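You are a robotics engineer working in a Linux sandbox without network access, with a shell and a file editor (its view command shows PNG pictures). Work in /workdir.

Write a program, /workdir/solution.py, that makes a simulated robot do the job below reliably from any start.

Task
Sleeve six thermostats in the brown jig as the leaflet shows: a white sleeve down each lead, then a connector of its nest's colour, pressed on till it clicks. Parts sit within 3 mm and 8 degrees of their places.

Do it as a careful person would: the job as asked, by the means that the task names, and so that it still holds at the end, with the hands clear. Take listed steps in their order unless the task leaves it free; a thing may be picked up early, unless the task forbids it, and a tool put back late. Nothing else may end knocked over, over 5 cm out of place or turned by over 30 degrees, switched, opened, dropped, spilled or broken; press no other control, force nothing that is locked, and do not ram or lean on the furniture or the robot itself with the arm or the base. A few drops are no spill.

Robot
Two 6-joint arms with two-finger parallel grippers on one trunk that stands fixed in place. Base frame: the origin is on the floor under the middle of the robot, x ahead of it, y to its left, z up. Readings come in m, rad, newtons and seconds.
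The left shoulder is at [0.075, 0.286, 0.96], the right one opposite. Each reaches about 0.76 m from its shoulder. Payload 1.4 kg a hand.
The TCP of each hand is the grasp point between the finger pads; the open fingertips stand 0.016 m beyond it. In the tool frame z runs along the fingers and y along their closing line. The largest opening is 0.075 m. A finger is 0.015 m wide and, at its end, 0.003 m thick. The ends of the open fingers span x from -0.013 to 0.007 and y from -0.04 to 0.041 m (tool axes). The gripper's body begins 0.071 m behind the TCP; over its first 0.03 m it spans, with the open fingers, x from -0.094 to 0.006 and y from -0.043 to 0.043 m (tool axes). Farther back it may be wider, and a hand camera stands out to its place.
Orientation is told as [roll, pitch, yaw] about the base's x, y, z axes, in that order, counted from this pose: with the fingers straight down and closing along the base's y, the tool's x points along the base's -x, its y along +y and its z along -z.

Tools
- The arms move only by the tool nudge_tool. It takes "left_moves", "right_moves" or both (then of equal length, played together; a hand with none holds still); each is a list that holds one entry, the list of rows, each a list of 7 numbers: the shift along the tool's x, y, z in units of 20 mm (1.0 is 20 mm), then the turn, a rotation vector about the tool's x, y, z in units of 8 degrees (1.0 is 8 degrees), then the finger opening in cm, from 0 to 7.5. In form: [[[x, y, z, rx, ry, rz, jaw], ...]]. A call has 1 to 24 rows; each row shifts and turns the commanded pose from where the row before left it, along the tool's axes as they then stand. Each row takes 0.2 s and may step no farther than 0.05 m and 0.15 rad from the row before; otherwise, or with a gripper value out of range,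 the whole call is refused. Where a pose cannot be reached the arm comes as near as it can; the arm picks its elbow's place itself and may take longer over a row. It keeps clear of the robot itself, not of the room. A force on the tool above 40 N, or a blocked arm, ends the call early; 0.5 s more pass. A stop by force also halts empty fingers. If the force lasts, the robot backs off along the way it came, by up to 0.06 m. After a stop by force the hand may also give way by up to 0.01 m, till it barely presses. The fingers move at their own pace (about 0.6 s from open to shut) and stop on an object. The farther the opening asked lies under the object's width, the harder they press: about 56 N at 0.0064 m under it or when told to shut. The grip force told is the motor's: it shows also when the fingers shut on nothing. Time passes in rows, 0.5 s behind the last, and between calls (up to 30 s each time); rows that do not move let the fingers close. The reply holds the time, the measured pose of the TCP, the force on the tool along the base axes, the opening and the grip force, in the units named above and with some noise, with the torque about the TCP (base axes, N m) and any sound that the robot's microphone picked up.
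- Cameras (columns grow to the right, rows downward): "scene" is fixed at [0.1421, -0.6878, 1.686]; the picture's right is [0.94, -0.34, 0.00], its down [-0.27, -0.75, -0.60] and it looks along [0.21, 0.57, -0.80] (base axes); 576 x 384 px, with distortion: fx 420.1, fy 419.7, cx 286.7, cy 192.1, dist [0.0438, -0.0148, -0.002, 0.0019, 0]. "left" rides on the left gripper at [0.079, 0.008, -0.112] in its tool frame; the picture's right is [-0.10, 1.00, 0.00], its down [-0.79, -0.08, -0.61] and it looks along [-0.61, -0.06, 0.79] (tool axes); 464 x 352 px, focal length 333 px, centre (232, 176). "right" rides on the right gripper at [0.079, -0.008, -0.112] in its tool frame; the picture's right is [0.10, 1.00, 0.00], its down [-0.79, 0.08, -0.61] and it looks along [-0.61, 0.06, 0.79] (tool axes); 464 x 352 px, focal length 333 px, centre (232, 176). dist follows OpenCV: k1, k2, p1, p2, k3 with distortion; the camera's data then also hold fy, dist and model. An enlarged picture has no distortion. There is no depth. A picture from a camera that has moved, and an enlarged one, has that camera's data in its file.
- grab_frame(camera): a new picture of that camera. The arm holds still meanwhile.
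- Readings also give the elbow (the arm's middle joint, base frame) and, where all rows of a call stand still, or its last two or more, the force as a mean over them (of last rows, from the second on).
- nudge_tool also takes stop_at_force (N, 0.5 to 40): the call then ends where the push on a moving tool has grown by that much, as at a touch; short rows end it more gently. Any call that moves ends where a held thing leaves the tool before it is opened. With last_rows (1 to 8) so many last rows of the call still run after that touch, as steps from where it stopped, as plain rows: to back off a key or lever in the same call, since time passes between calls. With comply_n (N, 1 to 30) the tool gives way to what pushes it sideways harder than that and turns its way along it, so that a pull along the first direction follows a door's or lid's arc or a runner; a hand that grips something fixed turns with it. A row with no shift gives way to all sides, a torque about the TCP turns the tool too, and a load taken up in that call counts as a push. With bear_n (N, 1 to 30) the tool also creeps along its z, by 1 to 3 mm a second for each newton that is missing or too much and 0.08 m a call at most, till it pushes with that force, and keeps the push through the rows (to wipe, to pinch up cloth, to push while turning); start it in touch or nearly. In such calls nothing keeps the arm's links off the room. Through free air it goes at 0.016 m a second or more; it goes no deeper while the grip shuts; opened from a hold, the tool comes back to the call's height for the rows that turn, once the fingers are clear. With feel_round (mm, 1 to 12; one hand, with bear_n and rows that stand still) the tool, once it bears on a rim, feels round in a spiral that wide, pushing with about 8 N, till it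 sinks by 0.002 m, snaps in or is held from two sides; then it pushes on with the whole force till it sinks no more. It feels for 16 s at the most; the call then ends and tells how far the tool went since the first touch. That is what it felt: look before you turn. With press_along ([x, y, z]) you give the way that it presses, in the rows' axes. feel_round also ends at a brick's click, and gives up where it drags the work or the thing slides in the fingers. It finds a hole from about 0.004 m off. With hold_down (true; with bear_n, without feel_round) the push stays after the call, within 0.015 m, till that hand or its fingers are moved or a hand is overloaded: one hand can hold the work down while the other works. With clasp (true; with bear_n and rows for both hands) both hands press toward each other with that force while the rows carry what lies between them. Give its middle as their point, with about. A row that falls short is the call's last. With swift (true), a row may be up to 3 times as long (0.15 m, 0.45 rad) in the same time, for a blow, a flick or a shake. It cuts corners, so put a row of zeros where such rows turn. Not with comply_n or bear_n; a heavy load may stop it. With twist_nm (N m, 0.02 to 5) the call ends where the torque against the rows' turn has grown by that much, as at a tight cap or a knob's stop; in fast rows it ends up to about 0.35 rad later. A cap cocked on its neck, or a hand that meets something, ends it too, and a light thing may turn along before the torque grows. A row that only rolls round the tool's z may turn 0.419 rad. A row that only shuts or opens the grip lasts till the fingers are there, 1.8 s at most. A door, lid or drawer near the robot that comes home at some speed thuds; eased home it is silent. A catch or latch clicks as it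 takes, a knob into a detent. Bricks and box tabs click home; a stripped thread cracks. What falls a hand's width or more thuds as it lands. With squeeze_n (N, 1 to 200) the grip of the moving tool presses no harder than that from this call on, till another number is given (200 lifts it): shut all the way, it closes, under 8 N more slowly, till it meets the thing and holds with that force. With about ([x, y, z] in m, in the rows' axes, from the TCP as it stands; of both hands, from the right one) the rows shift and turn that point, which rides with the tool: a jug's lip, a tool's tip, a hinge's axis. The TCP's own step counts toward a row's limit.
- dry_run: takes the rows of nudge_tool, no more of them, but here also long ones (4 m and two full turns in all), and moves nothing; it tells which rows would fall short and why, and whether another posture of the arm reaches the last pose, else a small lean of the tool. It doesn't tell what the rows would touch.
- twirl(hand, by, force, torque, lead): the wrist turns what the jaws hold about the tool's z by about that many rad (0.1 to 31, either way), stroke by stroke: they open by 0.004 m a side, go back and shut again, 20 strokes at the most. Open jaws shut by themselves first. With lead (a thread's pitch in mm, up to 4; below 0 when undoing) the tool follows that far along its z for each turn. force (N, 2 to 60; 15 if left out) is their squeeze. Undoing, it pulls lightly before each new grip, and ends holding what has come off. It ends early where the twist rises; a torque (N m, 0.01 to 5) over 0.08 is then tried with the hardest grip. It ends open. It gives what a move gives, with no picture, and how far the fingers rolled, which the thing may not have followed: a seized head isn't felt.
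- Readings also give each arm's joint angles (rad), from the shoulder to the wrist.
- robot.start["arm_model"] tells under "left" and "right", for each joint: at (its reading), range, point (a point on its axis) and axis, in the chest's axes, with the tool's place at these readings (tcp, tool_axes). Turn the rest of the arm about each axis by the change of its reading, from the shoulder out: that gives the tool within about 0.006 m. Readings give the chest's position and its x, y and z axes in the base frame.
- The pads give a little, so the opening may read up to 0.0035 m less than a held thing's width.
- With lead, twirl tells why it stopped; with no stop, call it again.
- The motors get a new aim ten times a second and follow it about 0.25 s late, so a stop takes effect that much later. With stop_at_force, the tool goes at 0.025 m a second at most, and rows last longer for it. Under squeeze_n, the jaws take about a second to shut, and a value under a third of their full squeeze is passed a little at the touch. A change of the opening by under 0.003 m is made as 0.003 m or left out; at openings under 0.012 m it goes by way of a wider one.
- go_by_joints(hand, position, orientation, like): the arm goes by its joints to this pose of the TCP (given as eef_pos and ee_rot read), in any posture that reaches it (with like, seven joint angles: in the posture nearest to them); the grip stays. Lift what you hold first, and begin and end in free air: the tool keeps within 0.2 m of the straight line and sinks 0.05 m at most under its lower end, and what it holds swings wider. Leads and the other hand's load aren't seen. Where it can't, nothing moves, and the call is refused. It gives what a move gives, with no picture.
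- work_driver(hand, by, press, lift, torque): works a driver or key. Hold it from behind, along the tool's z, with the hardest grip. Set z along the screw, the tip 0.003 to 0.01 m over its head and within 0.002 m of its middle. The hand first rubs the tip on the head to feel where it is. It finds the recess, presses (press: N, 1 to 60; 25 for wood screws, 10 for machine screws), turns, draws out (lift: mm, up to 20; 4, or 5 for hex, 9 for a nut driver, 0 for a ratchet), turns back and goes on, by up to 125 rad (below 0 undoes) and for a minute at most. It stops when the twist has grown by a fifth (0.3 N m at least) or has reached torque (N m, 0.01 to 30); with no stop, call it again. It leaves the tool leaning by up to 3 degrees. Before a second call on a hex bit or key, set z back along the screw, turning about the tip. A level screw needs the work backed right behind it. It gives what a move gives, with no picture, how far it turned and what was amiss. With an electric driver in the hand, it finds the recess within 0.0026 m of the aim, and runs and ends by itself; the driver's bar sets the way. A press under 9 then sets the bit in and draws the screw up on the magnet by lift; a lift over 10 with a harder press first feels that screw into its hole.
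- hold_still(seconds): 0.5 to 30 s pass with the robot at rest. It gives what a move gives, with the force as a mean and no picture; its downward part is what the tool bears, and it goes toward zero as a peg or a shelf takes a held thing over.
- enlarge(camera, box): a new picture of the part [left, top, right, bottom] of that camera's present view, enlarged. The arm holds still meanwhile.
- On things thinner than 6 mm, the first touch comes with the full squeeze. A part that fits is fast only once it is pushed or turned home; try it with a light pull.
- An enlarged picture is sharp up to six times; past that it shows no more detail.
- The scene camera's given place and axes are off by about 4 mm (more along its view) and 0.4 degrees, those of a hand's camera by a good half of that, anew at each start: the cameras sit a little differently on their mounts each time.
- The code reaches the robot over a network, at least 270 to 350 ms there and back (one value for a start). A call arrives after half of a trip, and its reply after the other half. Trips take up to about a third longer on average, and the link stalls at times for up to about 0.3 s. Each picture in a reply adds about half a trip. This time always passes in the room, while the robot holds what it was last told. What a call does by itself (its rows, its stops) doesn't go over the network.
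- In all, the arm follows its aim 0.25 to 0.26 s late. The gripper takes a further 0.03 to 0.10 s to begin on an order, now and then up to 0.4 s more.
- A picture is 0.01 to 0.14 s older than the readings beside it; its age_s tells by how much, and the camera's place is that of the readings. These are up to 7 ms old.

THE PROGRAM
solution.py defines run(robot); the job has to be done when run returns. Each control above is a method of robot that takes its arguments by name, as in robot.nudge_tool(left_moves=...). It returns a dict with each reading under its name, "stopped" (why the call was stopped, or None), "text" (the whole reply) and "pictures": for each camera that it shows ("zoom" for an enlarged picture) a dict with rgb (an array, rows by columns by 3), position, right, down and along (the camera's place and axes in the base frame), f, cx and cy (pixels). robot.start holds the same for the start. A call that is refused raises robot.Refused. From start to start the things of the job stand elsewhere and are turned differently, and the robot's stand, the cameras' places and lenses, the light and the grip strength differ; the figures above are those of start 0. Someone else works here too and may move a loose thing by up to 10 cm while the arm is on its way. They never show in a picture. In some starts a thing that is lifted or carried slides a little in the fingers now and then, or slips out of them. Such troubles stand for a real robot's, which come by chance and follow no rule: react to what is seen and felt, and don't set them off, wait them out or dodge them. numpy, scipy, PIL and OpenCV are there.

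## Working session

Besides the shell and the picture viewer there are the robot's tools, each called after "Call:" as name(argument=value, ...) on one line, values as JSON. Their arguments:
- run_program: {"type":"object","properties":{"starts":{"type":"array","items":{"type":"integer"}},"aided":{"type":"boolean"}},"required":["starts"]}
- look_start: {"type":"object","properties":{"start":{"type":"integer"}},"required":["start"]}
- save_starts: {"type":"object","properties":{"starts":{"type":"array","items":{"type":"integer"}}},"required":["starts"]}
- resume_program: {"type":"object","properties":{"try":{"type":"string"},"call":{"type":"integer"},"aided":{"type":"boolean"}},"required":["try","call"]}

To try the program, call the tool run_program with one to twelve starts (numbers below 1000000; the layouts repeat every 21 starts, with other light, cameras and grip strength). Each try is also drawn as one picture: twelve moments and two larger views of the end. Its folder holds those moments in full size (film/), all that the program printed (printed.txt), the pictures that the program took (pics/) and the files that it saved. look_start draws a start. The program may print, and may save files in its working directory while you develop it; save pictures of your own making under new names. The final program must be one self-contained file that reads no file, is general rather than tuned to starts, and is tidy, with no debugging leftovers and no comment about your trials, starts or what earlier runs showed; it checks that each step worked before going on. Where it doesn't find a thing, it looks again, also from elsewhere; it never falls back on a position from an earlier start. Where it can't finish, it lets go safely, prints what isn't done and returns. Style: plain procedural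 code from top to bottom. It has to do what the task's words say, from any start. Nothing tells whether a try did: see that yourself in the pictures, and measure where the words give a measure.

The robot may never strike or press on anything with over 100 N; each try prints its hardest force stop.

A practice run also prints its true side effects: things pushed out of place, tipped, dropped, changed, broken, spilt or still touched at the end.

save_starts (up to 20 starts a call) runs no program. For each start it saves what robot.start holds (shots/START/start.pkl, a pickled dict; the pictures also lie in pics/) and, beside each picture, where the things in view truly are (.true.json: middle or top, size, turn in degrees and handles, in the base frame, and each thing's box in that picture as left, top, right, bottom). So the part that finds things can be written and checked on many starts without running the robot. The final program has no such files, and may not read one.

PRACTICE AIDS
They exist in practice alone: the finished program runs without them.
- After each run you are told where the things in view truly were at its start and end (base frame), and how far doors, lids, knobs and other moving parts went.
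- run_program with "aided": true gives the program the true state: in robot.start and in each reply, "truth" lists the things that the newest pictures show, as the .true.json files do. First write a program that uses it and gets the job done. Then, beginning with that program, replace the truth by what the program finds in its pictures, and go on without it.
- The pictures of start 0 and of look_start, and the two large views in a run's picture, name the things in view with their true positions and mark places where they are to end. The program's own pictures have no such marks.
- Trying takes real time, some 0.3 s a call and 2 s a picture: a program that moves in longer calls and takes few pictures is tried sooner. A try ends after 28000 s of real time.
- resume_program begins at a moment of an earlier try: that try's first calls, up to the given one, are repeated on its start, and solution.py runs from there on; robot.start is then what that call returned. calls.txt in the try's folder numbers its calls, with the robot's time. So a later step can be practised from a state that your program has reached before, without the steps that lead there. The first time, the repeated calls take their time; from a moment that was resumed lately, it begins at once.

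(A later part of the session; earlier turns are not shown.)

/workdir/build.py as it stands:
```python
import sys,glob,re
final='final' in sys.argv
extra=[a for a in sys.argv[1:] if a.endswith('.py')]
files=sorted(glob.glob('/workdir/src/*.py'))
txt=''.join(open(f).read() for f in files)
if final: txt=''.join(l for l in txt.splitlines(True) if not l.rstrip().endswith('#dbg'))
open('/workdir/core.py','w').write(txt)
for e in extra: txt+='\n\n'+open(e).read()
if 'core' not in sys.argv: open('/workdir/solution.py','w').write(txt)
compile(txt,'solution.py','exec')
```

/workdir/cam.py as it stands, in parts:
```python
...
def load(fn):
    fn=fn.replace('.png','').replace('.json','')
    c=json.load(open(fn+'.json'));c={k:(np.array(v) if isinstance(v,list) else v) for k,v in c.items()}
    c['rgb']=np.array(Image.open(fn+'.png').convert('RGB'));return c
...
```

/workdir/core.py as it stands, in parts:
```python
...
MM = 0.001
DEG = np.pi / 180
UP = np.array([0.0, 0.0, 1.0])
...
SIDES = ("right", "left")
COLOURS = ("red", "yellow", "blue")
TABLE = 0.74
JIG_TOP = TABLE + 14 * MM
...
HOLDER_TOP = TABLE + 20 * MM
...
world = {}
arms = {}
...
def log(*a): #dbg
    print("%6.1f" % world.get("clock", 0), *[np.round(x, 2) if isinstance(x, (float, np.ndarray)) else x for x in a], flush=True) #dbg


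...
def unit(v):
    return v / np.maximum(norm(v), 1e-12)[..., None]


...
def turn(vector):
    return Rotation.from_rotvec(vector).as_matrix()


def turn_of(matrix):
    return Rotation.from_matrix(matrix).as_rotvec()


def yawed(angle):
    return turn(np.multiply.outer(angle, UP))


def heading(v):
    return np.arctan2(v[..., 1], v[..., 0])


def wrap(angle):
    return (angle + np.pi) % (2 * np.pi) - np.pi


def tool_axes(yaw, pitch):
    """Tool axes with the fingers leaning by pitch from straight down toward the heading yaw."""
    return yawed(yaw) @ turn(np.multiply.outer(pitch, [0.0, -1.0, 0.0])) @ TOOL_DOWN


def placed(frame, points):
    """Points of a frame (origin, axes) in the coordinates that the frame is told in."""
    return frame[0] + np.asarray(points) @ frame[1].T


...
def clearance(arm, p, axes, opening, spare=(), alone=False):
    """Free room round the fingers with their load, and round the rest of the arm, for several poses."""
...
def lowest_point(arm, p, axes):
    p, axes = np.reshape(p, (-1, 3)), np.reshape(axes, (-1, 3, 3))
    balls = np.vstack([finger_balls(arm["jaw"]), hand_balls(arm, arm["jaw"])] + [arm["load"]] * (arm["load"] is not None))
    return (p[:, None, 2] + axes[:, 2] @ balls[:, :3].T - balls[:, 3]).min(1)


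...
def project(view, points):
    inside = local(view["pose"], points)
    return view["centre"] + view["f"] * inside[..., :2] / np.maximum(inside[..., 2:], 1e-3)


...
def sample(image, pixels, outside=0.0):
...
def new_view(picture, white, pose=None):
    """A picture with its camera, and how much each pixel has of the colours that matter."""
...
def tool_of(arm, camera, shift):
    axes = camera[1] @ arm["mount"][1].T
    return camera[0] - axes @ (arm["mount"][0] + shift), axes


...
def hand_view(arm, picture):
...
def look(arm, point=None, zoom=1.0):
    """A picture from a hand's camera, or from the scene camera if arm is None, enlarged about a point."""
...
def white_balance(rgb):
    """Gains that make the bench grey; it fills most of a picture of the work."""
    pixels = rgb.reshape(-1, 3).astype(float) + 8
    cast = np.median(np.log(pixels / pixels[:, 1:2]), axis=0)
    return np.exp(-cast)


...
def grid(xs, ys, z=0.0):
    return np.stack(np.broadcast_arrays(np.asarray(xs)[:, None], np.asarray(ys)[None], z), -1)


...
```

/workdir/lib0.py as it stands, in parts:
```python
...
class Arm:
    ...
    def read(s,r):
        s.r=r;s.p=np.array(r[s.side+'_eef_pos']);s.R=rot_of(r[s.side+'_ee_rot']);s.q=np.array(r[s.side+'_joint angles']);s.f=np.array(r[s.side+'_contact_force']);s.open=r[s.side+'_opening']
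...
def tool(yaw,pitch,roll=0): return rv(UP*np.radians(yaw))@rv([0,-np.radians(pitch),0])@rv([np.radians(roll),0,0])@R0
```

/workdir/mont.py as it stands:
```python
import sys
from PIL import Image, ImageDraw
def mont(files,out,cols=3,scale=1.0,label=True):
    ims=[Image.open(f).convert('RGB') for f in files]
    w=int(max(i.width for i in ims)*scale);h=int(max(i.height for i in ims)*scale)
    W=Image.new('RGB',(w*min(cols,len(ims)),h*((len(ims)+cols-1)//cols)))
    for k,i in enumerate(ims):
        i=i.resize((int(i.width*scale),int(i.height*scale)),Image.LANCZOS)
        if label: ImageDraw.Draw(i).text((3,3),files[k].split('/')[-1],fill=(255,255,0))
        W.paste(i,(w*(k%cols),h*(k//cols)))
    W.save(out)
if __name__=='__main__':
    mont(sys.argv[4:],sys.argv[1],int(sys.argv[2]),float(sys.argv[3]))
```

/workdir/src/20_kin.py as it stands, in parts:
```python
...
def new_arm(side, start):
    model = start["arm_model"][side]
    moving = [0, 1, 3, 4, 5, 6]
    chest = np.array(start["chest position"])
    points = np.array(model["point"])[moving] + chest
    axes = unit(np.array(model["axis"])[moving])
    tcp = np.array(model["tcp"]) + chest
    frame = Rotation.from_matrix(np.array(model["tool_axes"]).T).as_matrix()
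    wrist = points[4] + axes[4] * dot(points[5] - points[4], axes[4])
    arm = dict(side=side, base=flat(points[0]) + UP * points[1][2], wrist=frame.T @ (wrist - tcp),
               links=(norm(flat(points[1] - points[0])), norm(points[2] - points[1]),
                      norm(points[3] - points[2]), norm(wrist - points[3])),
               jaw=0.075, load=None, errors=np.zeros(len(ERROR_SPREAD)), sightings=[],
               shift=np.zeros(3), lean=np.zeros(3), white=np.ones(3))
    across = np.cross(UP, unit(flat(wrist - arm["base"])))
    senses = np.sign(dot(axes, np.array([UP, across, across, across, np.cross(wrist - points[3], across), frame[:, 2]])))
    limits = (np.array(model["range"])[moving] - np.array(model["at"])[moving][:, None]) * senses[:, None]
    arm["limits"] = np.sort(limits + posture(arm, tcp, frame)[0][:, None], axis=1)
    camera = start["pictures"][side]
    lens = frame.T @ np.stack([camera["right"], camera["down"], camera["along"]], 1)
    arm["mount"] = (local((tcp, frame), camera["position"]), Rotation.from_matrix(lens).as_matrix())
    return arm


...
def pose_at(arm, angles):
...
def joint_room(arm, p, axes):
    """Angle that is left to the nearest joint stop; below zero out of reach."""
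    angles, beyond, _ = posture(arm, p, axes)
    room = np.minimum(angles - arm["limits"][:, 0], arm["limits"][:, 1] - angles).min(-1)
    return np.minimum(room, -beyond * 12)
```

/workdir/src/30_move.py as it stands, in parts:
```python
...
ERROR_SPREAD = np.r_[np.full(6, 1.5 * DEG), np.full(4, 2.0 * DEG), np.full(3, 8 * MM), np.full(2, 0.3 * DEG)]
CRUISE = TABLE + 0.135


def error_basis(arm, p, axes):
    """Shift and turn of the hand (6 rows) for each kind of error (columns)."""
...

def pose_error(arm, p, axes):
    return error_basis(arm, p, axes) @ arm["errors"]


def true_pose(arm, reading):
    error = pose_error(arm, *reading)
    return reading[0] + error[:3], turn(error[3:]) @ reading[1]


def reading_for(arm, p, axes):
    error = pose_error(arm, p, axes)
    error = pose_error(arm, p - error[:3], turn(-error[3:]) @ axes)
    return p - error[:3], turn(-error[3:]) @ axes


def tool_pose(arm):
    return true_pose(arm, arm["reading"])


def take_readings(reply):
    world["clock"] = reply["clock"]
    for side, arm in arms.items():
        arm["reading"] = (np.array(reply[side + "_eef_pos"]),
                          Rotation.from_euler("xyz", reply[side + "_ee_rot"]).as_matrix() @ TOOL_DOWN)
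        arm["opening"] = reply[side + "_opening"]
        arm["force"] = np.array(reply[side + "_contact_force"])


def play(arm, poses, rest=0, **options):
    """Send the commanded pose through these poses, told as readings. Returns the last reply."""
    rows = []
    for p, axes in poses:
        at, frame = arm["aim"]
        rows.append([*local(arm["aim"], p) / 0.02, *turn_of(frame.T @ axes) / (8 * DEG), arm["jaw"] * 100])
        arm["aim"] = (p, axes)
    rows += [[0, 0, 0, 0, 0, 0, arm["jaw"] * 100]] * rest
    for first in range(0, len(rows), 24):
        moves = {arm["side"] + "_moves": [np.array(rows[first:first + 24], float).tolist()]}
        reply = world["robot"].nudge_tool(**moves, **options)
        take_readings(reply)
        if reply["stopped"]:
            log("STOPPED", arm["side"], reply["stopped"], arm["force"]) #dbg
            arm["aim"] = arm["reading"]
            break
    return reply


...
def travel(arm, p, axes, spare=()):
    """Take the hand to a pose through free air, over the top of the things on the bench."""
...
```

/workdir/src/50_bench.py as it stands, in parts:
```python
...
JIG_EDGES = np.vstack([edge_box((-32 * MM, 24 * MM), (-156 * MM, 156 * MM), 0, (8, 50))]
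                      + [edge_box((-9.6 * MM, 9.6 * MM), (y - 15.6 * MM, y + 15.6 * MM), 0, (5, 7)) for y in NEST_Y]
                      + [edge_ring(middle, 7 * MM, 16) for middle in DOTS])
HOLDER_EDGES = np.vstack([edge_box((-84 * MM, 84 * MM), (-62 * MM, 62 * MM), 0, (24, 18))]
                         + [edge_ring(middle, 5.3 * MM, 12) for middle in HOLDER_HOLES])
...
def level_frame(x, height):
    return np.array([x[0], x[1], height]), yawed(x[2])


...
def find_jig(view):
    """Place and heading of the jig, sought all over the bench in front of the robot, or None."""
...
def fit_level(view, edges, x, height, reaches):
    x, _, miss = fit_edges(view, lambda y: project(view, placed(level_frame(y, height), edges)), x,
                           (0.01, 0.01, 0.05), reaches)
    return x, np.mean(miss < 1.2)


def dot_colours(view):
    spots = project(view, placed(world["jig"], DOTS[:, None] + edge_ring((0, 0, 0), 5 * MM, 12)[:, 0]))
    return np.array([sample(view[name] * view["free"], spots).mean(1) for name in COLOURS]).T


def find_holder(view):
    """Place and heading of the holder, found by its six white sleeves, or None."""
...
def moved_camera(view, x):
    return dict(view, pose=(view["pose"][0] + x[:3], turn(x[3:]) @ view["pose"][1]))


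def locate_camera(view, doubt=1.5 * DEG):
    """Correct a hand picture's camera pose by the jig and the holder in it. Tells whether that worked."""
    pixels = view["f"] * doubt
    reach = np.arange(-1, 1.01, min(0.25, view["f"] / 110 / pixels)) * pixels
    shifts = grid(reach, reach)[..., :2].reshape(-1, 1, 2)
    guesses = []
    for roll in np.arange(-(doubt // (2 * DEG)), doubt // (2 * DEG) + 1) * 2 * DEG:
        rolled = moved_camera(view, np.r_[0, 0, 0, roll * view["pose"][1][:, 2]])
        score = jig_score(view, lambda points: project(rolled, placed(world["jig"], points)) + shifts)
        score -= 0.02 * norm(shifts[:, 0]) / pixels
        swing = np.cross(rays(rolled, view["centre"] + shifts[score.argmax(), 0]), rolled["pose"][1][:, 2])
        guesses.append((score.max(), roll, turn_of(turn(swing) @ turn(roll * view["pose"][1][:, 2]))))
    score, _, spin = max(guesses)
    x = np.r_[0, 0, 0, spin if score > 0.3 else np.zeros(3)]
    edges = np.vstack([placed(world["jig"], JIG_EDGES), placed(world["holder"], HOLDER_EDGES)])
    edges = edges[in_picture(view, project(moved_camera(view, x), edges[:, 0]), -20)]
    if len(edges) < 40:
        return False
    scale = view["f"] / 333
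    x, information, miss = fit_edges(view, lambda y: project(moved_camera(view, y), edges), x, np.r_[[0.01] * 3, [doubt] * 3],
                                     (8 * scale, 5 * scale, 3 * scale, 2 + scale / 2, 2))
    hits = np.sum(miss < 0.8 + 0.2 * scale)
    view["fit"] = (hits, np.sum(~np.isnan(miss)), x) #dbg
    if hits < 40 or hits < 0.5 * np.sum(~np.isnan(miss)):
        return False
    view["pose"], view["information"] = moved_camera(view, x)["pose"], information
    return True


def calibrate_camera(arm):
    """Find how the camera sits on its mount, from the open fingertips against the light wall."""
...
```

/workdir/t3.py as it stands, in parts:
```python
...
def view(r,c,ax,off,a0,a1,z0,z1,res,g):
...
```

View /workdir/start0/pics/000_scene.png

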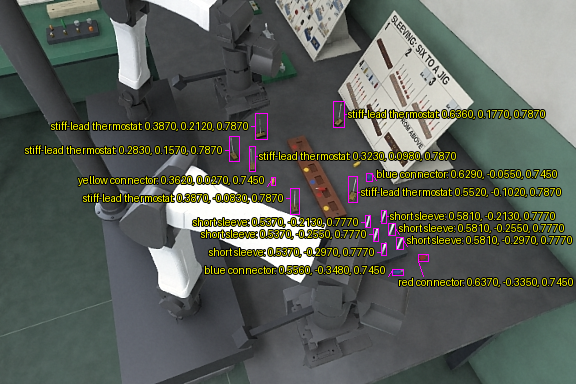

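```bash
cd /workdir && python3 - <<'EOF'
import re
p='src/30_move.py';s=open(p).read()
s=s.replace('''CRUISE = TABLE + 0.135
''','''SWING_PLAY = 0.15 * DEG
CRUISE = TABLE + 0.135
''')
s=s.replace('''def pose_error(arm, p, axes):
    return error_basis(arm, p, axes) @ arm["errors"]
''','''def pose_error(arm, p, axes):
    basis = error_basis(arm, p, axes)
    return basis @ arm["errors"] + basis[:, 0] * arm["slack"]


def follow_swing(arm, p, axes):
    """The arm trails its first motor by the play of the gear."""
    swing = heading(p + axes @ arm["wrist"] - arm["base"])
    arm["slack"] = np.clip(arm["slack"] - wrap(swing - arm.get("swing", swing)), -SWING_PLAY, SWING_PLAY)
    arm["swing"] = swing


def learn_errors(arm, reading, tool, information):
    """Fit the arm's errors to all the times that its camera saw where the hand truly was; the newest counts most."""
    basis = error_basis(arm, *reading)
    error = np.r_[tool[0] - reading[0], turn_of(tool[1] @ reading[1].T)] - basis[:, 0] * arm["slack"]
    to_camera = np.eye(6)
    to_camera[:3, 3:] = np.cross(np.eye(3), tool[1] @ arm["mount"][0]).T
    doubt = np.linalg.inv(to_camera.T @ information @ to_camera + np.diag(np.repeat([400.0, 4.0], 3)))
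    arm["sightings"] = arm["sightings"][-40:] + [(basis, error, doubt)]
    total, pull = np.diag(1 / ERROR_SPREAD ** 2), np.zeros(len(ERROR_SPREAD))
    for age, (basis, error, doubt) in enumerate(reversed(arm["sightings"])):
        weight = np.linalg.inv(doubt + np.diag(np.repeat([0.5 * MM, 0.15 * DEG], 3) ** 2) * (1 + age))
        total, pull = total + basis.T @ weight @ basis, pull + basis.T @ weight @ error
    arm["errors"] = np.linalg.solve(total, pull)
''')
s=s.replace('''        arm["opening"] = reply[side + "_opening"]
''','''        follow_swing(arm, *arm["reading"])
        arm["opening"] = reply[side + "_opening"]
''')
s=s.replace('''        arm["aim"] = (p, axes)
    rows +=''','''        arm["aim"] = (p, axes)
    for p, axes in poses[:-2]:
        follow_swing(arm, p, axes)
    rows +=''')
open(p,'w').write(s)
p='src/20_kin.py';s=open(p).read()
s=s.replace('sightings=[],','sightings=[], slack=0.0,').replace(', lean=np.zeros(3)','')
open(p,'w').write(s)
p='src/50_bench.py';s=open(p).read()
s=s.replace('''    view["pose"], view["information"] = moved_camera(view, x)["pose"], information
    return True''','''    view["pose"], view["located"] = moved_camera(view, x)["pose"], True
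    learn_errors(view["arm"], view["reading"], tool_of(view["arm"], view["pose"], view["arm"]["shift"]), information)
    return True''')
open(p,'w').write(s)
EOF
cat > x0.py <<'EOF'
def rods_of(part):
    return []
def setup(robot):
    np.set_printoptions(linewidth=250,suppress=True,precision=2)
    world.update(robot=robot,boxes=[((np.zeros(3),np.eye(3)),(-0.15,-0.43,0.78),(0.165,0.43,0.895))],parts=[])
    for side in SIDES: arms[side]=new_arm(side,robot.start)
    take_readings(robot.start)
    for a in arms.values():a['aim']=a['reading']
    v=new_view(robot.start['pictures']['scene'],np.ones(3));world['scene']=v['pose'];world['white']=white_balance(v['rgb'])
    for a in arms.values():
        a['white']=white_balance(robot.start['pictures'][a['side']]['rgb'])
        travel(a,*pose_at(a,[0,-0.1,1.3,0.7,0,0]));calibrate_camera(a)
        park(a)
    v=look(None);x=find_jig(v)
    world['jig']=level_frame(x,JIG_TOP)
    v=look(None,world['jig'][0],2.5);x,q=fit_level(v,JIG_EDGES,x,JIG_TOP,(8,4,2,2));log('jig',x*1000,q)
    world['jig']=level_frame(x,JIG_TOP);world['colours']=[COLOURS[i] for i in dot_colours(v).argmax(1)]
    v=look(None,placed(world['jig'],(0,-0.2,0)),2);h=find_holder(v)
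    world['holder']=level_frame(h,HOLDER_TOP)
    v=look(None,world['holder'][0],4);h,q=fit_level(v,HOLDER_EDGES,h,HOLDER_TOP,(8,4,2,2));world['holder']=level_frame(h,HOLDER_TOP)
    world['boxes']+=[(world['jig'],(-0.032,-0.156,-0.02),(0.024,0.156,0)),(world['holder'],(-0.084,-0.062,-0.02),(0.084,0.062,0.0)),((placed(world['jig'],(0.17,0,-0.014)),world['jig'][1]@turn(np.array([0,0.52,0]))),(0,-0.25,0),(0.3,0.9,0.31))]
    rng=np.random.default_rng(1)
    for a in arms.values():
        n=0
        for k in range(3000):
            R=tool_axes(rng.uniform(-2.5,2.5),rng.uniform(-0.2,0.9));T=placed(world['jig'],(0,rng.uniform(-0.1,0.1),0))
            d=R@a['mount'][1]@unit(np.array([rng.uniform(-0.2,0.2),-0.27,1]));p=T-d*rng.uniform(0.2,0.32)-R@a['mount'][0]
            if joint_room(a,p,R)<0.1 or lowest_point(a,p,R)[0]<0.865 or min(clearance(a,p,R,0.075))[0]<0.02:continue
            try:travel(a,p,R)
            except Trouble as e:log(e);continue
            v=look(a);ok=locate_camera(v,7*DEG if n==0 else 3*DEG)
            n+=1
            if n==3:break
        park(a)
def park(a):
    travel(a,*pose_at(a,[np.sign(a['base'][1])*0.9,-0.5,1.9,1.2,0,0]))
def dump(name):
    pickle.dump(({k:v for k,v in world.items() if k!='robot'},arms),open(name,'wb'))
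class Wrap:
    def __init__(s,robot,start): s.r=robot;s.start=start;s.n=0
    def __getattr__(s,k):
        f=getattr(s.r,k)
        if k=='Refused':return f
        def g(**kw):
            r=f(**kw);s.last=r;return r
        return g
def restore(robot,name,start):
    np.set_printoptions(linewidth=250,suppress=True,precision=2)
    w,a=pickle.load(open(name,'rb'));world.update(w);arms.update(a)
    world['robot']=Wrap(robot,pickle.load(open(start,'rb')));take_readings(robot.start)
def seen(name=''):
    return [t for t in world['robot'].last.get('truth',[]) if name in t['name']]
def view_pose(a,T,dist,yaw,pitch,up=0.0):
    R=tool_axes(yaw,pitch);d=R@a['mount'][1]@unit(np.array([0,-up,1]));return T-d*dist-R@a['mount'][0],R
EOF
cat > e2.py <<'EOF'
def run(robot):
    setup(Wrap(robot,robot.start))
    dump('state.pkl');pickle.dump(robot.start,open('start.pkl','wb'))
    world['robot'].hold_still(seconds=0.5)
    a=arms['right']
    travel(a,np.array([0.56,-0.12,0.93]),tool_axes(0.2,0.6));v=look(a);log(seen())
    for dx,dy in ((0.25,0.1),(0.25,-0.1),(0.25,0)):
        look(a,placed(world['jig'],(dx,dy,0.04)),2.2)
EOF
python3 build.py x0.py e2.py
```

```text
(no output)
```

Call:
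run_program(starts=[5], aided=true)

```text
start 5: the program ran to its end; ended at 63 s after 34 calls; force stops 0; side effects: none; picture: runs/009_start5/film.png
truly, at the start (base frame, m): stiff-lead thermostat middle [0.478, 0.196, 0.787], turned 160.0 degrees; short sleeve middle [0.537, -0.313, 0.777], turned -90.0 degrees; stiff-lead thermostat middle [0.632, 0.037, 0.787], turned 178.0 degrees; short sleeve middle [0.537, -0.355, 0.777], turned -90.0 degrees; stiff-lead thermostat middle [0.585, 0.182, 0.787], turned 124.0 degrees; short sleeve middle [0.537, -0.397, 0.777], turned -90.0 degrees; stiff-lead thermostat middle [0.432, -0.044, 0.787], turned -168.0 degrees; short sleeve middle [0.581, -0.313, 0.777], turned -90.0 degrees; stiff-lead thermostat middle [0.692, 0.234, 0.787], turned -1.0 degrees; short sleeve middle [0.581, -0.355, 0.777], turned -90.0 degrees; stiff-lead thermostat middle [0.402, 0.019, 0.787], turned -120.0 degrees; short sleeve middle [0.581, -0.397, 0.777], turned -90.0 degrees; red connector middle [0.486, -0.074, 0.753], turned -153.0 degrees; blue connector middle [0.369, -0.328, 0.745], turned 162.0 degrees; yellow connector middle [0.508, -0.117, 0.759], turned 48.0 degrees; blue connector middle [0.503, -0.274, 0.745], turned 178.0 degrees
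truly, at the end (base frame, m): stiff-lead thermostat middle [0.478, 0.196, 0.787], turned 160.0 degrees; short sleeve middle [0.537, -0.313, 0.777], turned -90.0 degrees; stiff-lead thermostat middle [0.632, 0.037, 0.787], turned 178.0 degrees; short sleeve middle [0.537, -0.355, 0.777], turned -90.0 degrees; stiff-lead thermostat middle [0.585, 0.182, 0.787], turned 124.0 degrees; short sleeve middle [0.537, -0.397, 0.777], turned -90.0 degrees; stiff-lead thermostat middle [0.432, -0.044, 0.787], turned -168.0 degrees; stiff-lead thermostat middle [0.692, 0.234, 0.787], turned -1.0 degrees; stiff-lead thermostat middle [0.402, 0.019, 0.787], turned -120.0 degrees; red connector middle [0.486, -0.074, 0.753], turned -153.0 degrees; blue connector middle [0.369, -0.328, 0.745], turned 162.0 degrees; yellow connector middle [0.508, -0.117, 0.759], turned 48.0 degrees; blue connector middle [0.503, -0.274, 0.745], turned 178.0 degrees; red connector middle [0.373, -0.223, 0.745], turned -81.0 degrees; yellow connector middle [0.423, -0.244, 0.745], turned -45.0 degrees; sleeving leaflet middle [0.802, -0.107, 0.873], turned -97.0 degrees
f goal left [ 5.17  2.04 -1.04] [ 0.03 -0.17  0.16]
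  47.1 off goal left [ 3.18 -2.45  2.97] [-0.57 -0.55  0.45]
  60.6 [{'name': 'stiff-lead thermostat', 'centre': [0.478, 0.196, 0.787], 'size': [0.03, 0.018, 0.094], 'yaw': 160.0, 'tilt': 0, 'foot_top_z': [0.74, 0.834]}, {'name': 'short sleeve', 'centre': [0.537, -0.313, 0.777], 'size': [0.005, 0.004, 0.066], 'yaw': -90.0, 'tilt': 0, 'foot_top_z': [0.744, 0.81]}, {'name': 'stiff-lead thermostat', 'centre': [0.632, 0.037, 0.787], 'size': [0.03, 0.018, 0.094], 'yaw': 178.0, 'tilt': 0, 'foot_top_z': [0.74, 0.834]}, {'name': 'short sleeve', 'centre': [0.537, -0.355, 0.777], 'size': [0.005, 0.004, 0.066], 'yaw': -90.0, 'tilt': 0, 'foot_top_z': [0.744, 0.81]}, {'name': 'stiff-lead thermostat', 'centre': [0.585, 0.182, 0.787], 'size': [0.03, 0.018, 0.094], 'yaw': 124.0, 'tilt': 0, 'foot_top_z': [0.74, 0.834]}, {'name': 'short sleeve', 'centre': [0.537, -0.397, 0.777], 'size': [0.005, 0.004, 0.066], 'yaw': -90.0, 'tilt': 0, 'foot_top_z': [0.744, 0.81]}, {'name': 'stiff-lead thermostat', 'centre': [0.432, -0.044, 0.787], 'size': [0.03, 0.018, 0.094], 'yaw': -168.0, 'tilt': 0, 'foot_top_z': [0.74, 0.834]}, {'name': 'short sleeve', 'centre': [0.581, -0.313, 0.777], 'size': [0.005, 0.004, 0.066], 'yaw': -90.0, 'tilt': 0, 'foot_top_z': [0.744, 0.81]}, {'name': 'stiff-lead thermostat', 'centre': [0.692, 0.234, 0.787], 'size': [0.03, 0.018, 0.094], 'yaw': -1.0, 'tilt': 0, 'foot_top_z': [0.74, 0.834]}, {'name': 'short sleeve', 'centre': [0.581, -0.355, 0.777], 'size': [0.005, 0.004, 0.066], 'yaw': -90.0, 'tilt': 0, 'foot_top_z': [0.744, 0.81]}, {'name': 'stiff-lead thermostat', 'centre': [0.402, 0.019, 0.787], 'size': [0.03, 0.018, 0.094], 'yaw': -120.0, 'tilt': 0, 'foot_top_z': [0.74, 0.834]}, {'name': 'short sleeve', 'centre': [0.581, -0.397, 0.777], 'size': [0.005, 0.004, 0.066], 'yaw':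 -90.0, 'tilt': 0, 'foot_top_z': [0.744, 0.81]}, {'name': 'red connector', 'centre': [0.486, -0.074, 0.753], 'size': [0.009, 0.009, 0.026], 'yaw': -153.0, 'tilt': 90, 'foot_top_z': [0.748, 0.759]}, {'name': 'blue connector', 'centre': [0.369, -0.328, 0.745], 'size': [0.009, 0.009, 0.026], 'yaw': 162.0, 'tilt': 90, 'foot_top_z': [0.74, 0.749]}, {'name': 'yellow connector', 'centre': [0.508, -0.117, 0.759], 'size': [0.009, 0.009, 0.026], 'yaw': 48.0, 'tilt': 90, 'foot_top_z': [0.754, 0.763]}, {'name': 'blue connector', 'centre': [0.503, -0.274, 0.745], 'size': [0.009, 0.009, 0.026], 'yaw': 178.0, 'tilt': 90, 'foot_top_z': [0.74, 0.749]}]
```

```bash
cd /workdir && ls runs/009_start5/pics runs/009_start5 | head -60; tail -8 runs/009_start5/calls.txt | cut -c1-200; python3 mont.py pics/a.png 2 1.5 $(ls runs/009_start5/pics/*.png | tail -4)
```

```text
runs/009_start5:
calls.txt
film
film.png
pics
printed.txt
solution.py
start.pkl
state.pkl
v001.pkl
v002.pkl
v003.pkl
v004.pkl
v005.pkl
v006.pkl
v007.pkl
v008.pkl
v009.pkl
v010.pkl
v011.pkl
v012.pkl
v013.pkl
v014.pkl
v015.pkl
v016.pkl

runs/009_start5/pics:
000_left.json
000_left.png
000_right.json
000_right.png
000_scene.json
000_scene.png
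002_zoom.json
002_zoom.png
006_zoom.json
006_zoom.png
010_zoom.json
010_zoom.png
011_zoom.json
011_zoom.png
012_zoom.json
012_zoom.png
013_zoom.json
013_zoom.png
016_right.json
016_right.png
018_right.json
018_right.png
021_right.json
021_right.png
028_left.json
028_left.png
030_left.json
030_left.png
034_left.json
034_left.png
040_right.json
040_right.png
041_zoom.json
27 48.5 s grab_frame
28 54.2 s nudge_tool
29 55.5 s hold_still
30 60.6 s nudge_tool
31 60.9 s grab_frame
32 61.4 s enlarge
33 61.9 s enlarge
34 62.4 s enlarge
```

View /workdir/pics/a.png

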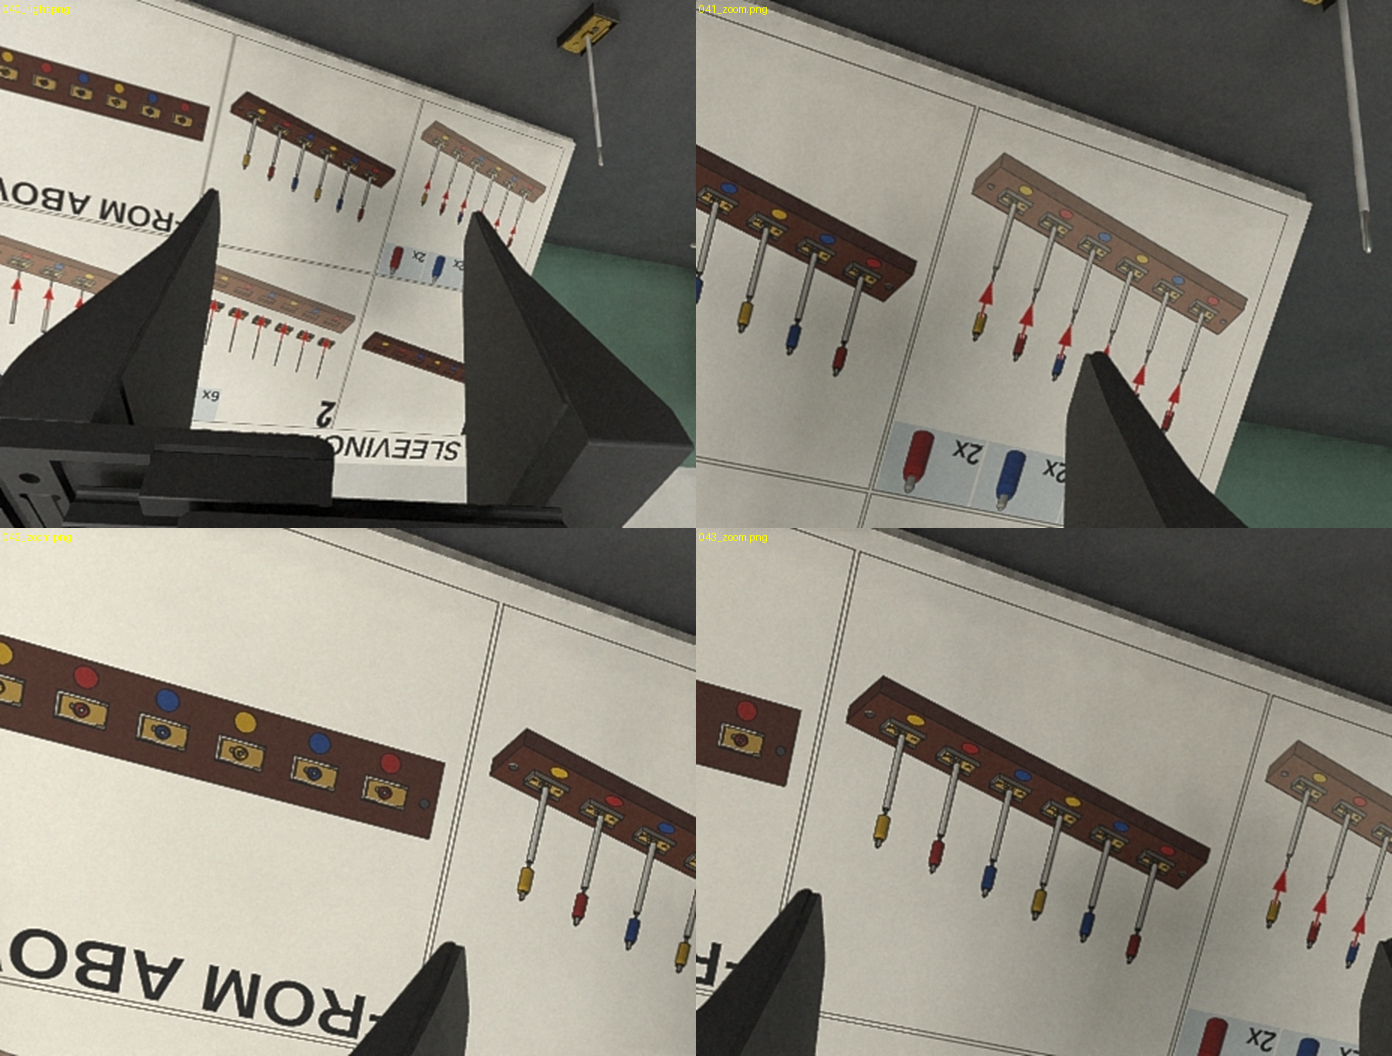

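```bash
cd /workdir && cat >> x0.py <<'EOF'
def show(name=''):
    log(*['\n   %s %s yaw %s tilt %s z %s'%(t['name'][-12:],t['centre'],t['yaw'],t['tilt'],t['foot_top_z']) for t in seen(name)])
EOF
cat > e2.py <<'EOF'
def run(robot):
    restore(robot,'/workdir/runs/009_start5/state.pkl','/workdir/runs/009_start5/start.pkl')
    a=arms['right']
    travel(a,np.array([0.60,-0.17,0.90]),tool_axes(0.1,0.6));v=look(a)
    m=v['rgb'];ys,xs=np.nonzero((v['brown']>0.5));
    for T in ((0.74,-0.22,0.80),(0.75,-0.26,0.80),(0.75,-0.2,0.80)):
        look(a,np.array(T),4)
    T=np.array([0.632,0.037,0.745])
    park(a);a=arms['left']
    for yaw,pitch,d in ((-0.4,0.5,0.22),(-1.3,0.5,0.22)):
        try:travel(a,*view_pose(a,T,d,yaw,pitch,0.35))
        except Trouble as e:log(e);continue
        look(a,T,5);look(a,T+UP*0.085,5)
    T=np.array([0.402,0.019,0.745])
    for yaw,pitch,d in ((-0.4,-0.3,0.22),(-1.5,0.0,0.22)):
        try:travel(a,*view_pose(a,T,d,yaw,pitch,0.35))
        except Trouble as e:log(e);continue
        look(a,T,5);look(a,T+UP*0.085,5)
EOF
python3 build.py x0.py e2.py
```

```text
(no output)
```

Call:
resume_program(try="runs/009_start5", call=29)

```text
start 5: the program ran to its end; ended at 82 s after 14 calls; force stops 0; side effects: none; picture: runs/010_start5/film.png
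truly, at the start (base frame, m): stiff-lead thermostat middle [0.478, 0.196, 0.787], turned 160.0 degrees; short sleeve middle [0.537, -0.313, 0.777], turned -90.0 degrees; stiff-lead thermostat middle [0.632, 0.037, 0.787], turned 178.0 degrees; short sleeve middle [0.537, -0.355, 0.777], turned -90.0 degrees; stiff-lead thermostat middle [0.585, 0.182, 0.787], turned 124.0 degrees; short sleeve middle [0.537, -0.397, 0.777], turned -90.0 degrees; stiff-lead thermostat middle [0.432, -0.044, 0.787], turned -168.0 degrees; short sleeve middle [0.581, -0.313, 0.777], turned -90.0 degrees; stiff-lead thermostat middle [0.692, 0.234, 0.787], turned -1.0 degrees; short sleeve middle [0.581, -0.355, 0.777], turned -90.0 degrees; stiff-lead thermostat middle [0.402, 0.019, 0.787], turned -120.0 degrees; short sleeve middle [0.581, -0.397, 0.777], turned -90.0 degrees; red connector middle [0.486, -0.074, 0.753], turned -153.0 degrees; blue connector middle [0.369, -0.328, 0.745], turned 162.0 degrees; yellow connector middle [0.508, -0.117, 0.759], turned 48.0 degrees; blue connector middle [0.503, -0.274, 0.745], turned 178.0 degrees
truly, at the end (base frame, m): stiff-lead thermostat middle [0.478, 0.196, 0.787], turned 160.0 degrees; short sleeve middle [0.537, -0.313, 0.777], turned -90.0 degrees; stiff-lead thermostat middle [0.632, 0.037, 0.787], turned 178.0 degrees; short sleeve middle [0.537, -0.355, 0.777], turned -90.0 degrees; stiff-lead thermostat middle [0.585, 0.182, 0.787], turned 124.0 degrees; short sleeve middle [0.537, -0.397, 0.777], turned -90.0 degrees; stiff-lead thermostat middle [0.432, -0.044, 0.787], turned -168.0 degrees; short sleeve middle [0.581, -0.313, 0.777], turned -90.0 degrees; stiff-lead thermostat middle [0.692, 0.234, 0.787], turned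 -1.0 degrees; short sleeve middle [0.581, -0.355, 0.777], turned -90.0 degrees; stiff-lead thermostat middle [0.402, 0.019, 0.787], turned -120.0 degrees; short sleeve middle [0.581, -0.397, 0.777], turned -90.0 degrees; red connector middle [0.486, -0.074, 0.753], turned -153.0 degrees; yellow connector middle [0.508, -0.117, 0.759], turned 48.0 degrees; blue connector middle [0.503, -0.274, 0.745], turned 178.0 degrees; ceramic spacer middle [0.455, 0.366, 0.767], turned -90.0 degrees
  74.8 off goal left [-3.71 -2.6  -0.67] [ 0.21  0.26 -0.3 ]
  75.9 no free way for the left arm
  75.9 no free way for the left arm
```

```bash
cd /workdir && python3 mont.py pics/a.png 3 1.3 $(ls runs/010_start5/pics/*.png | tail -8)
```

```text
(no output)
```

View /workdir/pics/a.png

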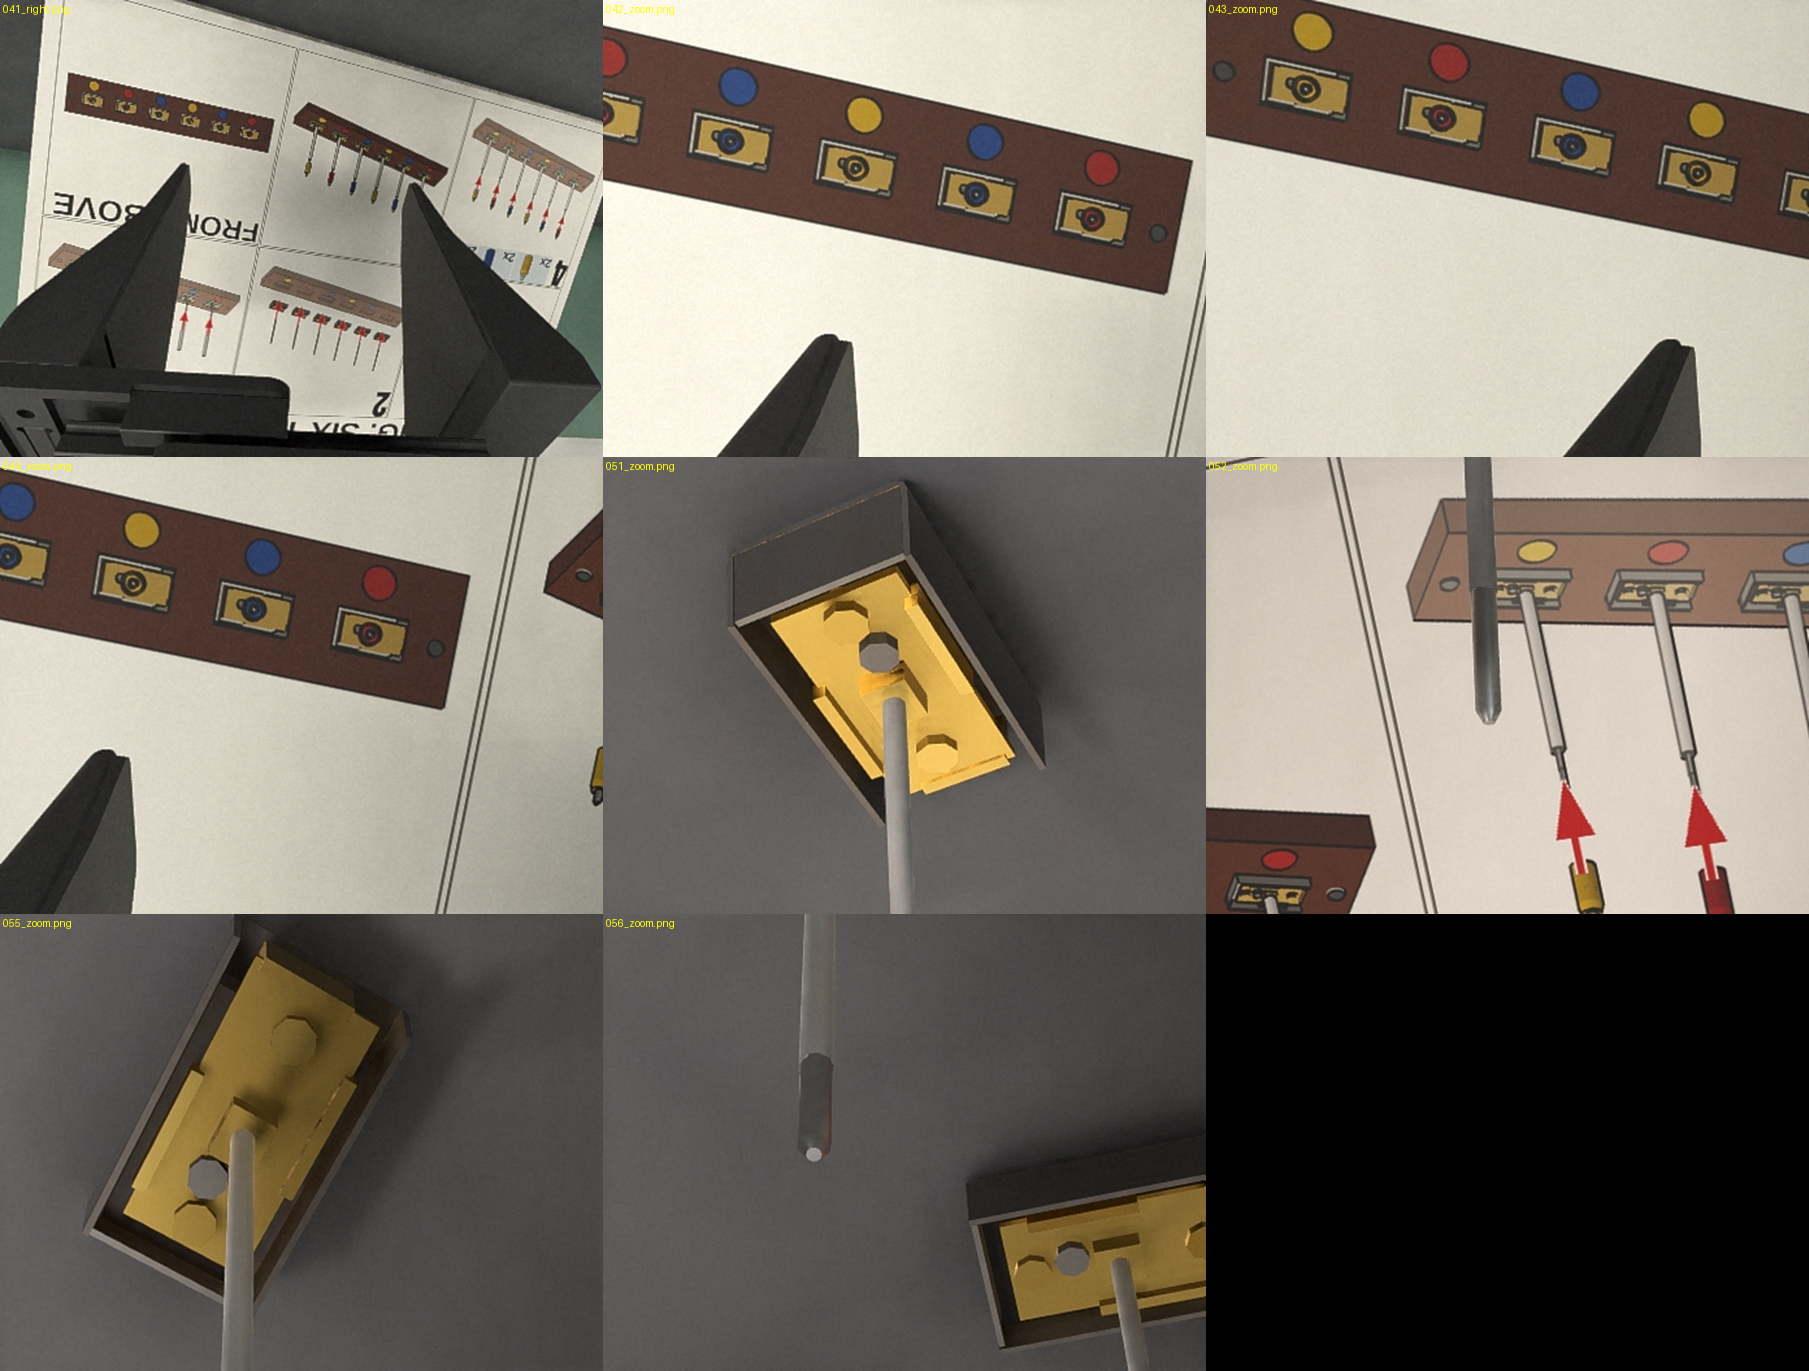

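```bash
cd /workdir && cat > dv.py <<'EOF'
exec(open('/workdir/core.py').read())
from PIL import Image,ImageDraw
np.set_printoptions(linewidth=250,suppress=True,precision=2)
def load(run,n):
    d=pickle.load(open(f'/workdir/runs/{run}/v{n:03d}.pkl','rb'));world.update(d['world'])
    if d['arm']:
        a=d['arm'];a['sightings']=[];arms[a['side']]=a;v=hand_view(a,d['picture'])
    else:v=new_view(d['picture'],world['white'],world['scene'])
    v['n']=n;v['clock']=d['clock']
    return v
def draw(v,pts=(),lines=(),scale=2,flip=False,gain=1.0,text=None):
    im=Image.fromarray(np.clip(v['rgb']*gain,0,255).astype(np.uint8));im=im.resize((int(im.width*scale),int(im.height*scale)),Image.BICUBIC);d=ImageDraw.Draw(im)
    for P,c in pts:
        P=np.asarray(P);px=project(v,P) if P.shape[-1]==3 else P
        for u,w in (px.reshape(-1,2)+0.5)*scale-0.5:d.ellipse([u-1.2,w-1.2,u+1.2,w+1.2],fill=c)
    for P,c in lines:
        P=np.asarray(P);px=project(v,P) if P.shape[-1]==3 else P
        d.line([tuple(q) for q in (px+0.5)*scale-0.5],fill=c)
    if flip:im=im.rotate(180)
    ImageDraw.Draw(im).text((3,3),str(text if text is not None else v.get('n','')),fill=(255,255,0))
    return im
def sheet(ims,cols=2,out='/workdir/pics/a.png'):
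    w=max(i.width for i in ims);h=max(i.height for i in ims);W=Image.new('RGB',(w*min(cols,len(ims)),h*-(-len(ims)//cols)))
    for k,i in enumerate(ims):W.paste(i,(k%cols*w,k//cols*h))
    W.save(out)
EOF
ls runs/010_start5/*.pkl; cat > a3.py <<'EOF'
exec(open('dv.py').read())
from scipy.optimize import least_squares
v=load('010_start5',17);w=load('010_start5',19);tip=load('010_start5',18);tip2=load('010_start5',20)
def px(x,y,ox,oy):return (np.array([x-ox,y-oy])+0.5)/1.3-0.5
# corners of the shell: top closed x2, top open x2, bottom closed x2, bottom open
A=np.array([px(*q,603,457) for q in [(729,628),(909,553),(1046,769),(883,826),(733,552),(905,481),(1041,706)]])
def model(x):
    h=x[6]
    P=np.array([(15,9,h),(15,-9,h),(-15,-9,h),(-15,9,h),(15,9,0),(15,-9,0),(-15,-9,0)])*MM
    return P
for sgn in (1,-1):
    def f(x):
        F=(np.array([0.632,0.037,0.74])+x[:3]*MM,turn(x[3:6]*DEG)@yawed(178*DEG))
        return (project(v,placed(F,model(x)*[1,sgn,1]))-A).ravel()
    r=least_squares(f,np.r_[np.zeros(6),10]);print(r.x,r.cost)
    if r.cost<50:
        x=r.x;F=(np.array([0.632,0.037,0.74])+x[:3]*MM,turn(x[3:6]*DEG)@yawed(178*DEG))
ims=[]
def ortho(v,F,z):
    G=grid(np.arange(20,-20,-0.08)*MM,np.arange(14,-14,-0.08)*MM,z*MM)
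    im=Image.fromarray(np.clip(sample(v['rgb'],project(v,placed(F,G))),0,255).astype(np.uint8));d=ImageDraw.Draw(im)
    for k in range(-20,21,5):d.line([(0,(20-k)/0.08),(350,(20-k)/0.08)],fill=(0,255,255));d.line([((14-k)/0.08,0),((14-k)/0.08,500)],fill=(0,255,255))
    d.text((3,3),str(z));return im
B=np.array([px(*q,0,914) for q in [(84,1230),(410,1012),(235,932)]])
def g(x):
    F=(np.array([0.402,0.019,0.74])+x[:3]*MM,yawed((x[3]-120)*DEG))
    return (project(w,placed(F,np.array([(15,-9,10),(-15,9,10),(-15,-9,10)])*[1,S,1]*MM))-B).ravel()
for S in(1,-1):
    r=least_squares(g,np.zeros(4));print(r.x,r.cost)
    if r.cost<80:x=r.x;F2=(np.array([0.402,0.019,0.74])+x[:3]*MM,yawed((x[3]-120)*DEG))
sheet([ortho(v,F,z) for z in (5,6,7,8,9)]+[ortho(w,F2,z) for z in (5,6,7,8,9)],5)
EOF
python3 a3.py
```

```text
runs/010_start5/v013.pkl
runs/010_start5/v014.pkl
runs/010_start5/v015.pkl
runs/010_start5/v016.pkl
runs/010_start5/v017.pkl
runs/010_start5/v018.pkl
runs/010_start5/v019.pkl
runs/010_start5/v020.pkl
[ 1.11 -1.15 -2.75  1.24 -2.26  0.94  8.73] 11.146959506982713
[ -3.62   0.49   1.23 108.04  -4.05  98.5    8.52] 159.43643777347734
[-5.01  2.51 -2.39  1.92] 61.971569469488074
[ -12.3   -22.67 -113.13  -42.33] 17073.408266784707
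```

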